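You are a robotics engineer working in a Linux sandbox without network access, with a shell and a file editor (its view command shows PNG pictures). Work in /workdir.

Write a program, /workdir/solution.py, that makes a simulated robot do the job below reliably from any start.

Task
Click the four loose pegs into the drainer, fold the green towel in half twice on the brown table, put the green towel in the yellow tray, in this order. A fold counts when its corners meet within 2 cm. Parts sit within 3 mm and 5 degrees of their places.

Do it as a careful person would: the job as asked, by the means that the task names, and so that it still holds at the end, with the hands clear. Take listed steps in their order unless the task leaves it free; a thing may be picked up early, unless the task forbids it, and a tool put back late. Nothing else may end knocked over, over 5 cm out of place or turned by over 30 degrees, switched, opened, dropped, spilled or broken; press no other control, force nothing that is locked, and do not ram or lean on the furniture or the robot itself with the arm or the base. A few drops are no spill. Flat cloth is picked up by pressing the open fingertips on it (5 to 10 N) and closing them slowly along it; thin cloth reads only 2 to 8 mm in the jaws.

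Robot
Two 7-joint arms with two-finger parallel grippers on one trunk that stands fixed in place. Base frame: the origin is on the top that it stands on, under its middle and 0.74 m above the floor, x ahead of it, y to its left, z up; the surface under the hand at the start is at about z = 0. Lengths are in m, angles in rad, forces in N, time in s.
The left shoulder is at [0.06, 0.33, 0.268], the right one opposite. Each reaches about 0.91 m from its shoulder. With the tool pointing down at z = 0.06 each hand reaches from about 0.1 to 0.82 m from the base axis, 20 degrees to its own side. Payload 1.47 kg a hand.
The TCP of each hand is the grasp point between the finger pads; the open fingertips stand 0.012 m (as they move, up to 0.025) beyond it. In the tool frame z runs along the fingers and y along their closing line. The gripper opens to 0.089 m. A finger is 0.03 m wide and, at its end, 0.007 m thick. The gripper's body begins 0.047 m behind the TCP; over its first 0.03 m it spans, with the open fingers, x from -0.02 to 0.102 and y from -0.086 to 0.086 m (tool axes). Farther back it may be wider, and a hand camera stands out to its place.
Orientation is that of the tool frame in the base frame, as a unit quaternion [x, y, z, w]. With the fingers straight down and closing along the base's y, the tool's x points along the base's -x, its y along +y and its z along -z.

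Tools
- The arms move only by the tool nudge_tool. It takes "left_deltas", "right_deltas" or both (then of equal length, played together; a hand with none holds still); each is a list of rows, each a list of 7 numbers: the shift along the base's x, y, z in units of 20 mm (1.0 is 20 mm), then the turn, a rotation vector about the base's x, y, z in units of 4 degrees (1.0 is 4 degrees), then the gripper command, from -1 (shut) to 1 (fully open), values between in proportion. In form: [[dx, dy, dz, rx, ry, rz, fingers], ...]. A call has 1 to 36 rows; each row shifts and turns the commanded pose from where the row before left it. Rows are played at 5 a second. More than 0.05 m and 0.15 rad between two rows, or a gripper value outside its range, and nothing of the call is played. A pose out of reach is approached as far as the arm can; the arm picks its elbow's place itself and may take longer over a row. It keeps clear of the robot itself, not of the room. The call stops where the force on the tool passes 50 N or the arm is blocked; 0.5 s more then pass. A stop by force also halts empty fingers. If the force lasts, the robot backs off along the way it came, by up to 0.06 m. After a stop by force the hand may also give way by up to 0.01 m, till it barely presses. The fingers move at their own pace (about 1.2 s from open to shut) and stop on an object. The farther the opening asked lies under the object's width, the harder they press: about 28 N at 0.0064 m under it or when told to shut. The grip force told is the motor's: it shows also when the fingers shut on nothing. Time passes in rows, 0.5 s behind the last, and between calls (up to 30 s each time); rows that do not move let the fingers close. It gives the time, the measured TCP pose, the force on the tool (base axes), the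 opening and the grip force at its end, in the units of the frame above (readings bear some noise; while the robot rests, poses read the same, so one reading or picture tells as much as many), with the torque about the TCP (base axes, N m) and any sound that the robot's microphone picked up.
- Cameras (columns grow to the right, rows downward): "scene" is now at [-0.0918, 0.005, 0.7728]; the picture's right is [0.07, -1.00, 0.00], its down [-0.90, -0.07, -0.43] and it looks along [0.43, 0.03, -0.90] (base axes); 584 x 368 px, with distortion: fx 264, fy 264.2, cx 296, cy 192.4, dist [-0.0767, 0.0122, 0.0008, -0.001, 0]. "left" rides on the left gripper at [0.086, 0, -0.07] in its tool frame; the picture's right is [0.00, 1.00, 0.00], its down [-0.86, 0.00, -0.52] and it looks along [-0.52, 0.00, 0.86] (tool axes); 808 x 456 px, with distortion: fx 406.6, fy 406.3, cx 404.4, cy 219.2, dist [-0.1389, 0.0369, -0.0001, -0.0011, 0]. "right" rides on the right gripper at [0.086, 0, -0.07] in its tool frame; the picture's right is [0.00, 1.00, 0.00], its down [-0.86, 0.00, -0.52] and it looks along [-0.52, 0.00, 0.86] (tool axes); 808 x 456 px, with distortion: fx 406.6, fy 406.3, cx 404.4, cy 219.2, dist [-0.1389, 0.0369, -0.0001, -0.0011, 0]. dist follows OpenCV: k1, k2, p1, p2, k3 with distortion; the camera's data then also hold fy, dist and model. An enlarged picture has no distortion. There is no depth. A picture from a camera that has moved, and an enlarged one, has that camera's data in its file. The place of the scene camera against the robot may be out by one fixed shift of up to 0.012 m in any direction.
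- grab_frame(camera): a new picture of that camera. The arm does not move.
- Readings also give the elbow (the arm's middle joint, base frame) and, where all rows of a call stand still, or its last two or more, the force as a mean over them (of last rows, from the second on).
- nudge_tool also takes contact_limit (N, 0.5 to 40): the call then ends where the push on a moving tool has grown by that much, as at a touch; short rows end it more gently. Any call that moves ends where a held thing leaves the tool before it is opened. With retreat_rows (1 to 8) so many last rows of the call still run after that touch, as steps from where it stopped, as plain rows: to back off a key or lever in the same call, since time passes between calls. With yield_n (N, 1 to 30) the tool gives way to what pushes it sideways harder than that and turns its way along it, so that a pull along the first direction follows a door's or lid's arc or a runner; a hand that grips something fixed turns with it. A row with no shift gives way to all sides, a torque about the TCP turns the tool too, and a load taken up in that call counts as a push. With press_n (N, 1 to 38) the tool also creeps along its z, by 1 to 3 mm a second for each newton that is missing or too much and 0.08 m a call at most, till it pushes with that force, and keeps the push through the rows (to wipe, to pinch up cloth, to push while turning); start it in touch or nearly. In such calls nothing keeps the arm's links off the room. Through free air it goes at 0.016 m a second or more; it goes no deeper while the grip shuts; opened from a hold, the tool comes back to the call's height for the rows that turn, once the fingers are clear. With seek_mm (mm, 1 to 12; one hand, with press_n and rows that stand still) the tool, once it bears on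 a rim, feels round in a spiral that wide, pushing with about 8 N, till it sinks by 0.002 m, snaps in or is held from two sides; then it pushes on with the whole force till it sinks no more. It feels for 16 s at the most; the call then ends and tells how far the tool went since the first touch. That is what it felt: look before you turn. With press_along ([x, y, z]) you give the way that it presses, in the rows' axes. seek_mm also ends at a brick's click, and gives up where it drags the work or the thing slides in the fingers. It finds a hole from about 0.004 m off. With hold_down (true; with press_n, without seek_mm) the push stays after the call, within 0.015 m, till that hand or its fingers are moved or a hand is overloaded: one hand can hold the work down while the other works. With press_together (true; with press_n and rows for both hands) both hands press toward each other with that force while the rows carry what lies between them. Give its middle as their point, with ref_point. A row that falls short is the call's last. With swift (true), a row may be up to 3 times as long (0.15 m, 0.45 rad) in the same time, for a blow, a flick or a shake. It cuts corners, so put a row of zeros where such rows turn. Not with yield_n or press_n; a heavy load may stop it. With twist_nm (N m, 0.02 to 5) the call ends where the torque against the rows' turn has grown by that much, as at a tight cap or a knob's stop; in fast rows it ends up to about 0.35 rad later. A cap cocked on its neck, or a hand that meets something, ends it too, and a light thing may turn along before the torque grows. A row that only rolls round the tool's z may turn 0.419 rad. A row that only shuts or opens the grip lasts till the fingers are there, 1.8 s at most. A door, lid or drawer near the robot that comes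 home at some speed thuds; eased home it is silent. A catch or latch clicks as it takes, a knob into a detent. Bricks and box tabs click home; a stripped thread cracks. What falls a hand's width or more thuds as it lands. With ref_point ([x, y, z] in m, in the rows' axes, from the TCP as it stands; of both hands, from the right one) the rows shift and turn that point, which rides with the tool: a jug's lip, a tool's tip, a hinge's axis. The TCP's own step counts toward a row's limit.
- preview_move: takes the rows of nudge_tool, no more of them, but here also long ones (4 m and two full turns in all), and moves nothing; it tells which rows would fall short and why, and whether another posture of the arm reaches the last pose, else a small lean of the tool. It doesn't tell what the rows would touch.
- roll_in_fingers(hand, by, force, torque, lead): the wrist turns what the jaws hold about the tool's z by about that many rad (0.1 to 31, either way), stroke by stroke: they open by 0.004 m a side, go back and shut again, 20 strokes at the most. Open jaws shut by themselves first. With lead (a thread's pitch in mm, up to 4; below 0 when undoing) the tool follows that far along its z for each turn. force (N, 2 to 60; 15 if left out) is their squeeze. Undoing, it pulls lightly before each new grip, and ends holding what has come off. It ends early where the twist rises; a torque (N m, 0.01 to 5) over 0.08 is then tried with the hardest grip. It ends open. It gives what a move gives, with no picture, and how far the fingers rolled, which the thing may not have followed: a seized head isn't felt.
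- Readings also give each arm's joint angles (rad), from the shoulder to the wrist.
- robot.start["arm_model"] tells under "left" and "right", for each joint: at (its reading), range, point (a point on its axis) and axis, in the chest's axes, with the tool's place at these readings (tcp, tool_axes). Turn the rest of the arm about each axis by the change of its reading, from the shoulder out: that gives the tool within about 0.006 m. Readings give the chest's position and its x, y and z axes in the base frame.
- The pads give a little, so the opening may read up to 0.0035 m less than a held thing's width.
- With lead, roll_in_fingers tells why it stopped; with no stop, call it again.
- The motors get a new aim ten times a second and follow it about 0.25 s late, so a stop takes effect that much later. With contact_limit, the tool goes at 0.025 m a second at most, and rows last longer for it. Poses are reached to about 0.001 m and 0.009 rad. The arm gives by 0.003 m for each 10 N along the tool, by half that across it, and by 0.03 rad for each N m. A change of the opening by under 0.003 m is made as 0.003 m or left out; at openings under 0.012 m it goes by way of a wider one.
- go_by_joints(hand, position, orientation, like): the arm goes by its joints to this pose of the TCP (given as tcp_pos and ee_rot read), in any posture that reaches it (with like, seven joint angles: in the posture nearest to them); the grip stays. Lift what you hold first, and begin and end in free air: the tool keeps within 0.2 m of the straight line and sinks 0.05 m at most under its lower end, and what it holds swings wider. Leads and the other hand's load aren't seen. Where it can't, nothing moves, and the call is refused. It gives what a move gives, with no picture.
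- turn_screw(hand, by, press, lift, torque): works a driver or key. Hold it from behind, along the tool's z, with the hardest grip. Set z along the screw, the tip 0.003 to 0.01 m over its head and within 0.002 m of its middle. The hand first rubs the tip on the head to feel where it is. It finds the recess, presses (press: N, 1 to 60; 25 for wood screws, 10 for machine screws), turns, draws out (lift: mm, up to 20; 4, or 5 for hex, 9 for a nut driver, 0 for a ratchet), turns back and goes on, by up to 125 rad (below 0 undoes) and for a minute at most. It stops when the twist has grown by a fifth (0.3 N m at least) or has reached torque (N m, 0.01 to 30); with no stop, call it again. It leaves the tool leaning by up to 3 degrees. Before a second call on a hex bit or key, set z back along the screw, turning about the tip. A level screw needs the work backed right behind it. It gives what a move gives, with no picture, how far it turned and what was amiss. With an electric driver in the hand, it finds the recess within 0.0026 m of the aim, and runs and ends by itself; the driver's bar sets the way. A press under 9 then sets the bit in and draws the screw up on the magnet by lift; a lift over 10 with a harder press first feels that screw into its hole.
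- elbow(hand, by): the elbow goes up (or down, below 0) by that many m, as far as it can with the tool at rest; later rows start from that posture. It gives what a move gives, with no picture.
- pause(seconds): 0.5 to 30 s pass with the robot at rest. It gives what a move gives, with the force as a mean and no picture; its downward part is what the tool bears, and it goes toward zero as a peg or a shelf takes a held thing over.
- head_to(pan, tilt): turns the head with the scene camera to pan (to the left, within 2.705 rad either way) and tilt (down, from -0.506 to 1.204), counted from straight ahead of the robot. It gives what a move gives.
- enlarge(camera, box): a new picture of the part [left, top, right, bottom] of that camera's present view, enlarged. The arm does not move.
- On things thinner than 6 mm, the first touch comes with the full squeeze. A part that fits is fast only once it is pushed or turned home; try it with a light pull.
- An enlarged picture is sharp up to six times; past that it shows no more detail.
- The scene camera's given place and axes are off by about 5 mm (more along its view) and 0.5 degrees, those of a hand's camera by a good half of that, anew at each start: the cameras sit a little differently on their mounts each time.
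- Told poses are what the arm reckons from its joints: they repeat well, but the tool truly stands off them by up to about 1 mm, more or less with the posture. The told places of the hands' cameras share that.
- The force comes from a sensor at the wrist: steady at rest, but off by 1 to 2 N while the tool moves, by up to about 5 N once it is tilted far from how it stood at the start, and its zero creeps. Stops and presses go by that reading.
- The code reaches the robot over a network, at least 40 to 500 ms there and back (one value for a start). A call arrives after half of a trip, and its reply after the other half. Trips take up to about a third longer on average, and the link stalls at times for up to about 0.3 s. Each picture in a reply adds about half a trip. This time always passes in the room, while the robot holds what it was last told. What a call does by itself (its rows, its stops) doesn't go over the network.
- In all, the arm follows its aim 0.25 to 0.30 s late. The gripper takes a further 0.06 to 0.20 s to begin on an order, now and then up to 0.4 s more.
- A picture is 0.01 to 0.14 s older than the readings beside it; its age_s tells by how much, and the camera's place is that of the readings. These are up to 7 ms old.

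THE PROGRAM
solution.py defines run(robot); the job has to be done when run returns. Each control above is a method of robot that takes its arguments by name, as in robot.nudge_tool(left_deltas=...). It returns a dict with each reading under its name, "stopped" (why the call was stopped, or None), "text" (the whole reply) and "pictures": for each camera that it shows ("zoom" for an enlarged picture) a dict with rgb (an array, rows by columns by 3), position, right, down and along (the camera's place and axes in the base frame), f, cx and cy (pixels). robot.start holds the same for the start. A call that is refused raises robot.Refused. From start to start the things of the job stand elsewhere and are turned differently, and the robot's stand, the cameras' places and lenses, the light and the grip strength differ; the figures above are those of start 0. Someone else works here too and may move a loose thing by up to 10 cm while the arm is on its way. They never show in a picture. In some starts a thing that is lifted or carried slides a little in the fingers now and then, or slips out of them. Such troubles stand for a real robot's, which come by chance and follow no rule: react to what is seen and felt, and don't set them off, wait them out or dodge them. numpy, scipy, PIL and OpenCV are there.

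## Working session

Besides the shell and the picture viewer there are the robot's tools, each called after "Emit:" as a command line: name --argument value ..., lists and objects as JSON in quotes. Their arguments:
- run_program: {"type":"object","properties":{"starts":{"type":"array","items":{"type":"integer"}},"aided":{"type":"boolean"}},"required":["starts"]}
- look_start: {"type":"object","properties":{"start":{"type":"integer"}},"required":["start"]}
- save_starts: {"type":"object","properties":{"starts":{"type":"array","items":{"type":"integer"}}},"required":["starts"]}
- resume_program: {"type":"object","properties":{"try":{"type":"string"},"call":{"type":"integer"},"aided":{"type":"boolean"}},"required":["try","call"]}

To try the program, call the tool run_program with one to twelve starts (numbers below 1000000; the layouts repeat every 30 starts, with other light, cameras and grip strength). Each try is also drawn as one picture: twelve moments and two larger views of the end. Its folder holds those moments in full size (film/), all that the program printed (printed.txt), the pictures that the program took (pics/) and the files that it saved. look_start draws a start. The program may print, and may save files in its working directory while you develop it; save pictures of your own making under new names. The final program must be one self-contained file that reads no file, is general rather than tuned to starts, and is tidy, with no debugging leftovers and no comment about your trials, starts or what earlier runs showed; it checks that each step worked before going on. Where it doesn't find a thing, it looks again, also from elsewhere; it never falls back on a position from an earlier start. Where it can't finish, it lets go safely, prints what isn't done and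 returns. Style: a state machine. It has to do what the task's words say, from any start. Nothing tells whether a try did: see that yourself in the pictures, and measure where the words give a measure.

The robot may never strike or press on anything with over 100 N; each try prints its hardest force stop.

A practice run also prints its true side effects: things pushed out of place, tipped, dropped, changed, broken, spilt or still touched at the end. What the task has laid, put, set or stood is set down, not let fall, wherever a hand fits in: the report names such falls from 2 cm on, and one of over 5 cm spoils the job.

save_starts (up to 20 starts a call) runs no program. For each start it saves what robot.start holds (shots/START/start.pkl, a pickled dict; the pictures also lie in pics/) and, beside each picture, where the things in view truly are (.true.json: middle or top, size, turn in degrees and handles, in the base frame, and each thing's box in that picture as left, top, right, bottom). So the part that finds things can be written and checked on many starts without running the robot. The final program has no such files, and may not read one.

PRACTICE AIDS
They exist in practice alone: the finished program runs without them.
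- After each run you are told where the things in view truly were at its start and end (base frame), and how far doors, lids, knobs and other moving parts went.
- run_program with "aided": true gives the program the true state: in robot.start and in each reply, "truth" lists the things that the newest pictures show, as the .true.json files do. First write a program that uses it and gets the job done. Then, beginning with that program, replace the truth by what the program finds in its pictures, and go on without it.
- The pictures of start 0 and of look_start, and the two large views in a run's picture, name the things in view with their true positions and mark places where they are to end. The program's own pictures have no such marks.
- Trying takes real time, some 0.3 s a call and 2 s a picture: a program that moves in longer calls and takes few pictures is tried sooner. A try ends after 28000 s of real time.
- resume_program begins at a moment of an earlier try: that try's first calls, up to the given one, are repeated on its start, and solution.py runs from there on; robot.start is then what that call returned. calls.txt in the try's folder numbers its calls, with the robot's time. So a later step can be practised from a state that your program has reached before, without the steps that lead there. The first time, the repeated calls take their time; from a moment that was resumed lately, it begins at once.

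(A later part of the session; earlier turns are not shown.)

View /workdir/view/a.png

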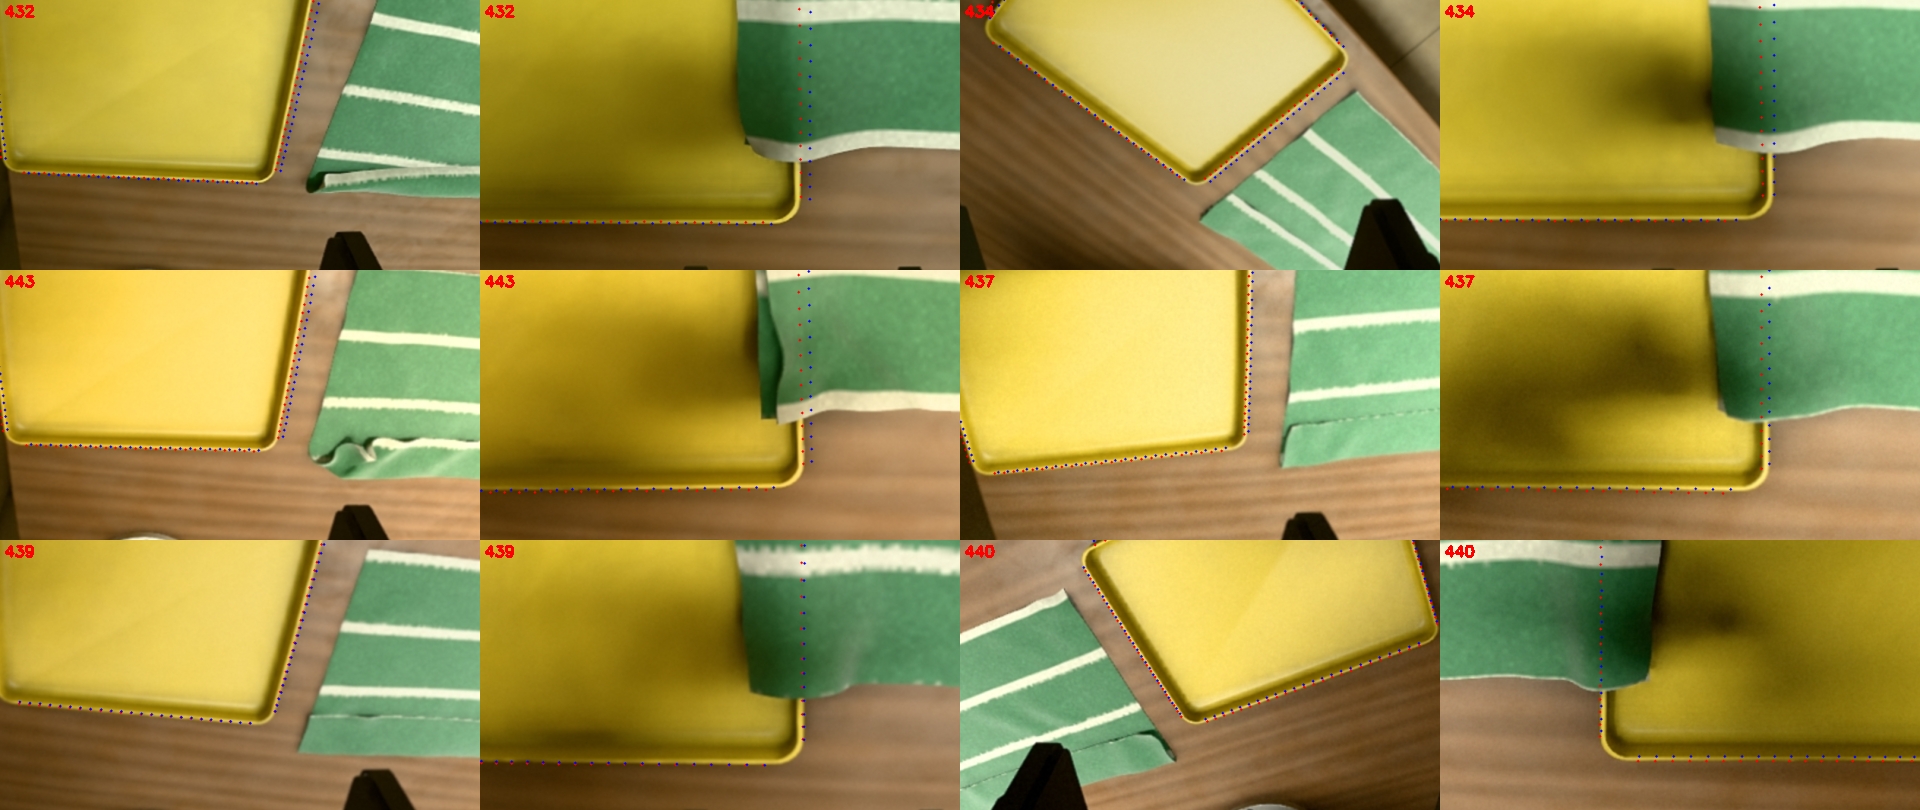

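```bash
cd /workdir; ls src dev versions; grep -n "OVERHANG\|TIME_LIMIT\|FOUR_LAYERS" -r src
```

```text
dev:
__pycache__
b.sh
build.py
c.sh
chk1.py
crop.py
ed.py
endtab.py
endz.py
final.py
fit_fingers.py
flow.py
folds.py
hang.py
held.py
lay4.py
layouts.py
lg.sh
lib0.py
lst.py
mock.py
mock2.py
mock3.py
mont.py
old_65_fold.py
ov.py
over.py
over2.py
pics.py
pk.py
pk2.py
rec.py
rej.py
res.py
rounds.py
show.py
side.py
sq.py
st1.py
st2.py
st3.py
st4.py
st5.py
st6.py
st7.py
st8.py
sv.py
t1.py
t_apex.py
t_cloth.py
t_corner.py
t_ear.py
t_heap.py
t_hem.py
t_lay.py
t_pegs.py
t_plan.py
t_seg.py
t_str.py
t_survey.py
t_w.py
tails.py
tr.py
view_extra.py
vw.py
x_a.py
x_b.py
x_c.py
x_cloth.py
x_end.py
x_hem.py
x_lean.py
x_line.py
x_pin2.py
x_pinch.py
x_re.py
x_s.py
x_two.py
zc.py

src:
00_head.py
10_camera.py
20_motion.py
30_things.py
40_towel.py
50_job.py
55_pegs.py
58_room.py
60_spread.py
65_fold.py
90_run.py

versions:
src_v1
v1.py
src/90_run.py:2:TIME_LIMIT, SETBACK_LIMIT = 2400.0, 14      # after so many seconds, or setbacks in one part of the job, it gives up
src/90_run.py:62:            late = state == self.size_up and self.arms.reading["t"] > start + TIME_LIMIT
src/65_fold.py:8:LAID_OVER, OVERHANG = 0.036, 0.0168
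src/65_fold.py:14:TWO_LAYERS, FOUR_LAYERS = (0.0021, 0.004), (0.0037, 0.02)   # the openings that these ends give
src/65_fold.py:143:            if overhang < OVERHANG:
src/65_fold.py:259:        self.take_end(rim, toward, PACKET_LEANS, FOUR_LAYERS)
```

```bash
cd /workdir; cat src/65_fold.py
```

```text
# ---------------------------------------------------------------- the job: folding the towel
LAID_Z = 0.036
# From a hanging fold's touch-down to its place: the share of the way that is left, and the share of the height.
TRAILING = ((1.0, 1.0), (0.7, 0.87), (0.42, 0.55), (0.15, 0.16), (0.0, 0.0))
# At those stages, how much higher the hand over the tray is: it starts low, so that the rim sweeps the hems back.
OVER_RIM = (0.026, 0.0, 0.01, 0.02, 0.026, 0.026)
# The once folded towel's end is laid well over the tray's rim, then drawn back until it no longer droops.
LAID_OVER, OVERHANG = 0.036, 0.0168
PULLS = (0.004, 0.003, 0.003, 0.003, 0.003, 0.003, 0.004, 0.006)
END_GRIP = 0.05             # where that end is taken, from its corners
END_OPENING, UNDER_Z = 0.036, 0.0135    # the lower pad's tip slips under it at that height
# How far the fingers lean before and after they shut on an end; the more layers, the less they may be bent up.
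END_LEANS, PACKET_LEANS = np.radians([47, 47]), np.radians([54, 63])
TWO_LAYERS, FOUR_LAYERS = (0.0021, 0.004), (0.0037, 0.02)   # the openings that these ends give
STAYS = 0.150               # this much of the towel stays on the table, which brings the second fold just over the rim


def trailing(end, back, hang, drag):
    """Places for a hand that lays what hangs from it down behind itself."""
    run, top = hang - TIPS + drag, hang + 0.004
    return [at(end + run * back, top + 0.04), *(at(end + left * run * back, LAID_Z + high * (top - LAID_Z))
                                                for left, high in TRAILING)]


def pad_at(place, az, lean, toward, opening):
    """The pose that has the tip of the lower pad at that place, the fingers slanting toward a direction."""
    back, upper = at(-np.sin(lean) * toward, np.cos(lean)), at(np.cos(lean) * toward, np.sin(lean))
    reach = np.interp(opening, (0.0, 0.045, MAX_OPENING), (TIPS, 0.0215, 0.012))
    return Pose(place + reach * back + opening / 2 * upper, az, lean * toward)


class Folder(Spreader):
    """The states that fold the towel twice and lay it in the tray."""

    def __init__(self, robot):
        super().__init__(robot)
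        self.tolerance = CORNER_GAP     # how much of a corner may be missing; it grows if one will not lie flat

    def corners_whole(self):
        return max(self.missing.values()) < self.tolerance

    def look_down(self, hand, xy, az):
        """A close view from above a place."""
        above = easy(hand, at(xy, 0.175), az)
        if distance(self.arms.place(hand), above.p) > 0.04:
            self.move_over({hand: above})
        self.arms.go(hand, above, opening=ASTRIDE, slack=0.02)
        return self.arms.look(hand)

    def far_corner(self, hand, edge, outside=False):
        """A close view of the short edge on the hand's side, and its far corner as it would lie if flat, or None."""
        inward, along = -SIDE[hand] * direction(edge.yaw), across(direction(edge.yaw))
        tip = edge.centre - edge.size[0] / 2 * inward
        if outside:
            view = self.look_down(hand, tip + 0.025 * along - 0.055 * inward, heading(-along))
        else:
            view = self.look_down(hand, tip + 0.11 * along, heading(inward))
        cloth = cloth_near(view, tip + 0.11 * along, 0.2)
        for run, depth in ((inward, along), (along, inward)):
            tip = tip + (cloth.edge(tip, run, depth, (0.03, 0.08)) + FRINGE) * depth
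        note("outside corner" if outside else "far corner", hand, tip, np.isfinite(tip).all() and (cloth.gap(tip), true_near(Corner(tip, 0, 0))))
        return cloth, Corner(tip, heading(inward + along), np.pi / 2) if np.isfinite(tip).all() else None

    def lies_down(self, hand, edge):
        """Whether the far corner lies on the table: one that stands up looks cut off from outside."""
        cloth, corner = self.far_corner(hand, edge, outside=True)
        return corner is not None and cloth.gap(corner.tip) < self.tolerance

    def astride_middle(self, hand, edge):
        """The hand on the towel's middle line at the short edge on its side; None unless that edge lies straight."""
        inward, along = -SIDE[hand] * direction(edge.yaw), across(direction(edge.yaw))
        lies_down = self.lies_down(hand, edge)
        cloth, corner = self.far_corner(hand, edge)
        if corner and cloth.gap(corner.tip) > CORNER_GAP and self.iron(hand, corner):
            cloth, corner = self.far_corner(hand, edge)
        if corner is None:
            return None
        self.missing[hand] = max(self.missing[hand], cloth.gap(corner.tip))
        middle, runs = TOWEL[1] / 2, np.arange(0.05, 0.3, 0.002)
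        inside = cloth.edge(corner.tip, along, inward, (middle - 0.02, middle + 0.02), 0.035)
        stripe = cloth.stripe(corner.tip + 0.01 * inward, along, inward, middle - 0.025, middle + 0.02)
        depth = runs[np.argmin(cloth.profile(cloth.mask, corner.tip, along, inward, runs, (0.03, 0.045, 0.06)) > 0.5)]
        note("end", hand, corner.tip, "stripe", stripe, "depth", depth, "inside", inside)
        if not (lies_down and abs(stripe - middle) < 0.011 and depth > 0.212 and np.isfinite(inside)):
            return None
        xy = corner.tip + stripe_side(middle, stripe) * along + (inside + HEM_INSIDE) * inward
        return Pose(at(xy, TIPS), heading(inward)) if self.hand_fits(hand, xy, heading(inward), ASTRIDE) else None

    def size_up(self):
        """Looks at how the towel lies. If it is flat, both hands take its middle line; else it is spread further."""
        cloth = self.find_towel()
        patch = Grid(self.spot(-0.2, -0.19, 0.0)[:2], self.spot(0.0, 0.19, 0.0)[:2], 0.005)
        if cloth.view.sample(yellowness(cloth.view), patch.level(TRAY_RIM)).mean() > 0.03:
            raise Setback("the tray stands on the towel's patch")
        edge = cloth.far_edge()
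        note("edge", tuple(edge), cloth.area, self.missing)
        flat = abs(edge.size[0] - TOWEL[0]) < 0.025 and edge.size[1] > 0.25 and cloth.area > 0.068
        if not (flat and self.corners_whole()):
            return self.take_corner(cloth)
        self.slide_tray(self.tray_aside)
        poses = {hand: self.astride_middle(hand, edge) for hand in HANDS}
        if all(poses.values()) and self.corners_whole():
            if self.nip(poses):
                return self.fold_once
            self.let_go(*HANDS)
            return self.size_up
        self.park(*HANDS)
        turn_over = not self.corners_whole()
        self.tolerance += 0.001
        return self.take_corner(cloth, single=turn_over)

    def fold_once(self):
        """Lifts the towel by its middle line and trails it down double, one end on the tray's rim."""
        arms, side = self.arms, SIDE[self.tray_hand]
        half = np.array([0.0, self.span() / 2 + 0.0015, 0.0])
        self.together({hand: easy(hand, at(arms.place(hand), 0.18), arms.pose(hand).az) for hand in HANDS}, step=0.015)
        arms.look("left")
        end = self.tray.centre + (0.055, -side * (TRAY_SIZE[0] / 2 - LAID_OVER + HEM_INSIDE + half[1]))
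        places = trailing(end, direction(np.pi), TOWEL[1] / 2 + 0.013, 0.065)
        way = [{hand: tips_at(easy(hand, place + SIDE[hand] * half + (hand == self.tray_hand) * higher * UP,
                                   -SIDE[hand] * np.pi / 2)) for hand in HANDS}
               for place, higher in zip(places, OVER_RIM)]
        self.together(way[0], step=0.02)
        self.check_holds(*HANDS)
        self.together(*way[1:], step=0.012)
        self.check_holds(*HANDS)
        return self.draw_back

    def leave_fold(self, hand):
        """Opens a hand away from the fold that it holds, and lifts it off."""
        self.arms.ease_fingers({hand: direction(np.pi)}, np.linspace(0.005, 0.054, 8))
        self.arms.go(hand, self.arms.shifted(hand, 0.05 * UP), step=0.025)

    def draw_back(self):
        """The hand at the towel's other end draws it back until a finger fits under the end on the rim."""
        arms, hand, puller = self.arms, self.tray_hand, OTHER[self.tray_hand]
        toward, corner = np.array([0.0, SIDE[puller]]), arms.place(hand)[:2] - (TOWEL[1] / 2 - 0.013, 0.0)
        self.leave_fold(hand)
        for pull in PULLS:
            arms.go(puller, arms.shifted(puller, at(pull * toward, 0.0)), step=0.005)
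            overhang = self.end_on_rim(corner, toward, END_GRIP, TRAY_RIM + 0.003)[2]
            note_truth(arms)
            if overhang < OVERHANG:
                break
        self.leave_fold(puller)
        return self.fold_twice

    def lying_box(self, slack):
        """The rectangle of the folded towel's part that lies flat on the table, pointing away from the tray."""
        cloth = self.from_above(self.tray_hand, self.spot(-0.11, 0.1 * SIDE[self.tray_hand], 0.0)[:2])
        part = self.tray.outside(cloth.outline) > 0.05
        box = box_round(cloth.outline[part] if part.any() else cloth.outline, np.pi / 2)
        width = np.median(cloth.profile(cloth.mask, box.centre, direction(box.yaw), across(direction(box.yaw)),
                                        np.linspace(-0.4, 0.4, 9) * box.size[0], np.arange(-0.15, 0.15, 0.001))) * 0.3
        note("box", tuple(box), "width", width)
        if not 0.0 < width - TOWEL[1] / 2 < slack:
            raise Setback("the towel did not fold as it should")
        return box._replace(yaw=box.yaw - np.pi * (self.tray_hand == "left"))

    def find_end(self, hand, corner, inward, beside, z):
        """The place on an end of the folded towel, at height z, that lies that far beside its near corner."""
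        along = across(inward) * np.sign(across(inward)[0])
        view = self.look_down(hand, corner + 0.025 * along + 0.02 * inward, heading(along))
        side, end = (cloth_near(view, corner, 0.15, height) for height in (z / 2, z))
        corner = corner + (side.edge(corner, inward, along, (0.015, 0.055), 0.035) + FRINGE + beside) * along
        place = corner + (end.edge(corner, along, inward, (-0.035, 0.015), 0.04) + FRINGE) * inward
        note("end", hand, place)
        if np.isnan(place).any():
            raise Setback("the folded towel's end was not found")
        return place

    def rim_under(self, place, toward, beside=0.0):
        """Where the line through a place leaves the tray in that direction; it may pass that far beside the tray."""
        points = place + np.arange(-0.45, 0.1, 0.0005)[:, None] * toward
        inside = points[self.tray._replace(size=TRAY_SIZE + (0.0, 2 * beside)).outside(points) < 0]
        if not len(inside):
            raise Setback("the towel does not lie in line with the tray")
        return inside[-1]

    def end_on_rim(self, near, toward, beside, height):
        """A place on the end that overhangs the rim, beside the corner near; the rim's place there; the overhang."""
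        end = self.find_end(self.tray_hand, self.rim_under(near, toward, 0.02) - 0.015 * toward, toward, beside, height)
        rim = self.rim_under(end, toward)
        note("overhang", (rim - end) @ toward)
        if not 0.003 < (rim - end) @ toward < 0.04:
            raise Setback("the towel's end does not lie on the tray's rim")
        return end, rim, (rim - end) @ toward

    def find_overhang(self, beside, height, slack):
        """The end and the rim as end_on_rim gives them, and the way along the towel."""
        self.park(OTHER[self.tray_hand])
        box = self.lying_box(slack)
        toward = direction(box.yaw)
        corner = box.centre - box.size[1] / 2 * SIDE[self.tray_hand] * across(toward)
        return *self.end_on_rim(corner, toward, beside, height)[:2], toward

    def take_end(self, rim, toward, leans, layers):
        """Slips the lower finger under the end that overhangs the rim, and closes on it while lifting it."""
        arms, hand = self.arms, self.tray_hand
        start, az = rim - 0.006 * toward, heading(SIDE[hand] * across(toward))
        self.move_over({hand: Pose(at(start - 0.2 * toward, CLEAR_Z), az)})
        above, behind, under = (pad_at(at(start - back * toward, z), az, leans[0], toward, END_OPENING)
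                                for back, z in ((0.04, 0.08), (0.04, UNDER_Z), (0.0, UNDER_Z)))
        arms.go(hand, above, behind, step=0.025, opening=END_OPENING)
        arms.go(hand, under, step=0.008)
        arms.look(hand)
        stages = np.linspace((0.0, leans[0], END_OPENING), (1.0, leans[1], NEARLY_SHUT), 9)[1:]
        closing = [pad_at(at(start + 0.004 * share ** 3 * toward, UNDER_Z + 0.014 * share), az, lean, toward, width)
                   for share, lean, width in stages]
        arms.steer(hand, closing, stages[:, 2])
        arms.grip({hand: 0.0})
        note("end held", arms.opening(hand))
        arms.look(hand); note_truth(arms)
        if not layers[0] < arms.opening(hand) < layers[1]:
            raise Setback("the towel's end is not held by all its layers, lying flat")

    def fold_twice(self):
        """Draws the towel over the rim by half, and turns that half back over on to the other end."""
        arms, hand = self.arms, self.tray_hand
        self.left_at = self.tray.centre + (0.1, 0.1 * SIDE[hand])
        end, rim, toward = self.find_overhang(END_GRIP, TRAY_RIM + 0.003, 0.016)
        self.take_end(rim, toward, END_LEANS, TWO_LAYERS)
        az, depth = heading(SIDE[hand] * across(toward)), distance(end, rim)
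        corner = rim + STAYS * toward - END_GRIP * SIDE[hand] * across(toward)
        pull, excess = 0.206 - depth, np.inf
        for _ in range(5):
            drawn = at(rim - 0.9 * pull * toward, 0.026 + 0.42 * pull)
            arms.go(hand, pad_at(drawn, az, np.radians(35), toward, 0.003), step=0.012)
            goal = self.find_end(OTHER[hand], corner, -toward, END_GRIP, 0.003)
            before, excess = excess, (goal - rim) @ toward - STAYS
            note("excess", excess); note_truth(arms)
            if excess < 0.002 or before < 0.009:
                break
            pull += max(0.6 * (excess - 0.005), 0.005)
        self.park(OTHER[hand])
        arms.look(hand)
        self.check_holds(hand)
        toward = unit(goal - rim)
        az = heading(SIDE[hand] * across(toward))
        stop = goal - (max(excess, 0.0) + depth - 0.002) * toward
        hinge, radius = at(rim - 0.016 * toward, 0.025), TOWEL[0] / 2 - depth - 0.005
        way = [pad_at(hinge + radius * at(-np.sin(lean) * toward, np.cos(lean)), az, 0.55 * lean, toward, 0.003)
               for lean in np.radians([40, 20, 0, -20])]
        way += [pad_at(at(stop - short * toward, z), az, np.radians(lean), toward, 0.003)
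                for short, z, lean in ((0.003, 0.03, -20), (0.0, 0.021, -45))]
        arms.go(hand, *way, step=0.015)
        arms.look(hand); note_truth(arms)
        self.check_holds(hand)
        arms.grip({hand: 0.014})
        arms.go(hand, arms.shifted(hand, at(0.03 * toward, 0.003)), arms.shifted(hand, at(0.04 * toward, 0.03)),
                step=0.008)
        arms.look(hand); note_truth(arms)
        return self.carry

    def carry(self):
        """Takes the folded towel by its last fold and draws it over the rim into the tray."""
        arms, hand = self.arms, self.tray_hand
        end, rim, toward = self.find_overhang(TOWEL[1] / 4, TRAY_RIM + 0.008, 0.023)
        self.take_end(rim, toward, PACKET_LEANS, FOUR_LAYERS)
        arms.go(hand, arms.shifted(hand, 0.008 * UP))
        back = direction(self.tray.yaw) * np.sign(direction(self.tray.yaw) @ toward)
        az, depth = heading(SIDE[hand] * across(back)), distance(end, rim)
        way = [pad_at(at(self.tray.centre + run * back, z), az, np.radians(lean), back, 0.005)
               for run, z, lean in ((0.06, 0.036, 40), (-0.03, 0.03, 40), (depth - 0.09, 0.014, 30))]
        arms.go(hand, *way, step=0.012)
        arms.look(hand); note_truth(arms)
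        self.check_holds(hand)
        laid, widths = at(self.tray.centre + (depth - 0.09) * back, 0.014), (0.012, 0.02, 0.028)
        arms.steer(hand, [pad_at(laid, az, np.radians(30), back, width) for width in widths], widths)
        arms.go(hand, arms.shifted(hand, at(-0.014 * back, 0.006)),
                arms.shifted(hand, at(-0.03 * back, 0.06))._replace(lean=np.radians(15) * back), step=0.008)
        return self.check_towel

    def check_towel(self):
        """Looks whether the towel lies in the tray, has the size that two good folds give, and its ends meet."""
        cloth = cloth_near(self.look_at_tray(), self.tray.centre, 0.24, TRAY_FLOOR + 0.005)
        if cloth.area < 0.015 or self.tray.outside(cloth.green).max() > 0.005:
            raise Setback("the towel does not lie in the tray")
        box = box_round(cloth.green, -SIDE[self.tray_hand] * np.pi / 2)
        note("packet", tuple(box), cloth.area, self.tray.outside(cloth.green).max(), cloth.staggered(box, 0.016)); note_truth(self.arms)
        if np.abs(box.size - TOWEL / 2).max() > 0.02 or cloth.staggered(box, 0.016):
            raise Setback("the towel in the tray is not neatly folded")
        return self.towel_done

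    def put_down(self):
        """After a setback: takes empty hands out of the way, lays down the towel if it is held, and lets go."""
        arms = self.arms
        arms.raise_elbows()
        holding = [hand for hand in HANDS if self.holds(hand)]
        for hand in HANDS:
            if hand not in holding:
                self.let_go(hand)
                arms.go(hand, arms.shifted(hand, (0.0, 0.04 * SIDE[hand] * (self.span() < 0.2), 0.03)), slack=1.0)
                self.park(hand)
        if len(holding) == 2 and any(arms.place(hand)[2] > 0.13 for hand in holding):
            self.trail(min(self.span(), 0.34))
        elif len(holding) == 1 and arms.place(holding[0])[2] > 0.06:
            self.holder = holding[0]
            self.draw_out(LANE_DOWN)
        self.let_go(*HANDS)
        self.missing = dict.fromkeys(HANDS, np.inf)
        return self.make_room
```

```bash
cd /workdir; cat src/90_run.py; cat dev/pics.py; cat dev/over.py; cat dev/over2.py; ls runs/074_start439 ; ls runs/074_start439/pics | tail -12
```

```text
# ---------------------------------------------------------------- the state machine
TIME_LIMIT, SETBACK_LIMIT = 2400.0, 14      # after so many seconds, or setbacks in one part of the job, it gives up
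FAILURES = (Setback, ValueError, IndexError, cv2.error)     # the last three: a picture with nothing to measure in it


class Job(PegWorker, Folder):
    """Each state is a method that does one step, checks it and returns the next state."""

    def __init__(self, robot):
        super().__init__(robot)
        self.undone = ["the pegs are not all clicked into the drainer",
                       "the towel does not lie folded twice in the tray"]
        self.recovery = self.begin      # the state that follows a setback
        self.setbacks = 0

    def count_sockets(self):
        self.recovery = self.clear_peg_hand
        return super().count_sockets()

    def pegs_done(self):
        self.undone.pop(0)
        self.recovery, self.setbacks = self.put_down, 0
        return self.make_room

    def towel_done(self):
        self.undone.pop(0)
        self.recovery, self.setbacks = self.tidy_up, SETBACK_LIMIT - 2
        return self.tidy_up

    def tidy_up(self):
        """Slides the tray back to where it stood, a little short of the arm's base, and takes the hands away."""
        home = self.tray_home
        if home:
            self.slide_tray(home._replace(centre=home.centre + 0.01 * unit(home.centre - BASE[self.tray_hand])))
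            self.tray_home = None
        self.park(*HANDS)
        return None

    def give_up(self):
        """Sets down what is held and takes the hands away."""
        if self.tray_home:
            self.undone.append("the tray has not been slid back to its place")
        set_down = self.put_down if self.recovery == self.put_down else self.put_peg_back
        for step in (set_down, lambda: self.park(*HANDS)):
            try:
                step()
            except Setback as setback:
                print("while clearing away:", setback)

    def work(self, state):
        """Runs the states from this one on, and prints what is left undone."""
        start = self.arms.reading["t"]
        while state:
            self.trace(state)
            try:
                state = state()
            except FAILURES as setback:
                print("setback:", setback)
                note("SETBACK", setback, "" if isinstance(setback, Setback) else __import__("traceback").format_exc())
                self.setbacks += 1
                state = self.recovery
            late = state == self.size_up and self.arms.reading["t"] > start + TIME_LIMIT
            if late or self.setbacks > SETBACK_LIMIT:
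                state = self.give_up()
        print("not done: " + "; ".join(self.undone) if self.undone else "done")


def run(robot):
    job = Job(robot)
    job.work(job.begin)
import glob,json,os,cv2,numpy as np
def pics(run):
    out=[]
    for f in sorted(glob.glob(f'/workdir/runs/{run}/pics/*.json'),key=lambda f:int(os.path.basename(f).split('_')[0])):
        n,cam=os.path.basename(f)[:-5].split('_',1); out.append((int(n),cam,json.load(open(f)),f[:-5]+'.png'))
    return out
def sheet(items,cols,w,out='/workdir/view/a.png'):
    ims=[]
    for label,path in items:
        im=cv2.imread(path) if isinstance(path,str) else path; im=cv2.resize(im,(w,int(w*456/808)),interpolation=cv2.INTER_AREA); cv2.putText(im,label,(4,16),0,.5,(0,0,255),2); ims.append(im)
    ims+=[ims[0]*0]*(-len(ims)%cols); cv2.imwrite(out,np.vstack([np.hstack(ims[i:i+cols]) for i in range(0,len(ims),cols)]))
def draws(run):
    "groups of pictures taken in draw_back: low camera looking toward -x"
    P=pics(run); groups=[]
    for i,(n,cam,j,p) in enumerate(P):
        if cam in('left','right') and abs(j['position'][2]-.245)<.03 and abs(j['right'][1])>.95 and i>=2 and (groups and groups[-1][-1]==i-1 and n-P[i-1][0]<=4 and cam==P[i-1][1] or (abs(P[i-1][2]['right'][0])>.9 and abs(P[i-1][2]['position'][2]-.245)<.03 and P[i-1][1]=='right' and n-P[i-1][0]>15)):
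            if groups and groups[-1][-1]==i-1: groups[-1].append(i)
            else: groups.append([i])
    return P,groups
from pics import *
from sv import *
import re
ns=load_src(); globals().update({k:v for k,v in ns.items() if not k.startswith('__') and k not in('run',)})
def told(j,p): return dict(j,rgb=cv2.imread(p)[...,::-1])
def measure(view,hand,tray0):
    "overhang by the old way with a tray fitted in this very picture"
    rim=outline_score([view],box_outline(TRAY_SIZE,TRAY_RIM,24))
    pose,q=climb(rim,(*tray0.centre,tray0.yaw),(.0012,.0012,.01),3,5); tray=Box(pose[:2],pose[2],TRAY_SIZE)
    toward=np.array([0,-SIDE[hand]]); out=[]
    for t in (tray0,tray):
        edge=t.centre+toward*.13; corner=np.array([t.centre[0]+.055-.123,edge[1]])-.015*toward; along=np.array([1.,0])
        side,end=(cloth_near(view,corner,.15,h) for h in(.0125,.025))
        c=corner+(side.edge(corner,toward,along,(.015,.055),.035)+FRINGE+.05)*along
        pl=c+(end.edge(c,along,toward,(-.035,.015),.04)+FRINGE)*toward
        pts=pl+np.arange(-.45,.1,.0005)[:,None]*toward; ins=pts[t.outside(pts)<0]
        out.append((ins[-1]-pl)@toward if len(ins) else np.nan)
    return out,tray
if __name__=='__main__':
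  for run in [f'074_start{s}' for s in range(432,444)]:
    P,G=draws(run); mount={}
    for n,cam,j,p in P[3:12]:
        if cam in HANDS and cam not in mount:
            m=find_mount(View(told(j,p)))
            if m is not None: mount[cam]=m
    def hv(i):
        n,cam,j,p=P[i]; pic=told(j,p); v=View(pic); tcp=v.position-(CAMERA_AXES@CAMERA_PLACE)@v.axes
        return hand_view(pic,tcp,mount.get(cam,np.zeros(6)))
    table=Box(np.array([.2,0]),0,np.array([1.,2.]))
    for g in G:
        hand=P[g[0]][1]; tray=find_tray([hv(g[0]-5)],table)
        if tray is None: print(run,'no tray'); continue
        ms=[measure(hv(i),hand,tray)[0] for i in g]
        nxt=[P[i][0] for i in range(g[-1]+1,min(g[-1]+9,len(P)))]
        print(run[9:],P[g[0]][0],' '.join(f'{a*1000:.1f}/{b*1000:.1f}' for a,b in ms),'| next',[n-P[g[-1]][0] for n in nxt])
from over import *
it=[]
for run,k in (('074_start432',0),('074_start434',0),('074_start443',1),('074_start437',0),('074_start439',0),('074_start440',0)):
    P,G=draws(run); mount={}
    for n,cam,j,p in P[3:12]:
        if cam in HANDS and cam not in mount:
            m=find_mount(View(told(j,p)))
            if m is not None: mount[cam]=m
    def hv(i):
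        n,cam,j,p=P[i]; pic=told(j,p); v=View(pic); tcp=v.position-(CAMERA_AXES@CAMERA_PLACE)@v.axes
        return hand_view(pic,tcp,mount.get(cam,np.zeros(6)))
    table=Box(np.array([.2,0]),0,np.array([1.,2.])); g=G[k]; hand=P[g[0]][1]; v0=hv(g[0]-5); t0=find_tray([v0],table); v=hv(g[0]); _,t1=measure(v,hand,t0)
    print(run,list(mount),P[g[0]-5][:2],t0.centre,t0.yaw,t1.centre-t0.centre,t1.yaw-t0.yaw)
    for vv in (v0,v):
        im=cv2.resize(vv.rgb[...,::-1].copy(),None,fx=2,fy=2)
        for t,c in((t0,(0,0,255)),(t1,(255,0,0))):
            pts=placed(np.array([[*t.centre,t.yaw]]),*box_outline(TRAY_SIZE,TRAY_RIM,24))[0][0]
            for q in vv.project(pts): cv2.circle(im,tuple(int(x) for x in np.clip(q*2+.5,-1e4,1e4)),2,c,-1)
        c=vv.project(at(t0.centre+(-.05,-SIDE[hand]*.09),.02))*2; x,y=np.clip(c-(404,228),0,(808,456)).astype(int)
        it.append((run[9:],im[y:y+456,x:x+808]))
sheet(it,4,480)
calls.txt
film
film.png
pics
printed.txt
solution.py
967_left.json
967_left.png
978_right.json
978_right.png
981_right.json
981_right.png
992_zoom.json
992_zoom.png
996_right.json
996_right.png
999_right.json
999_right.png
```

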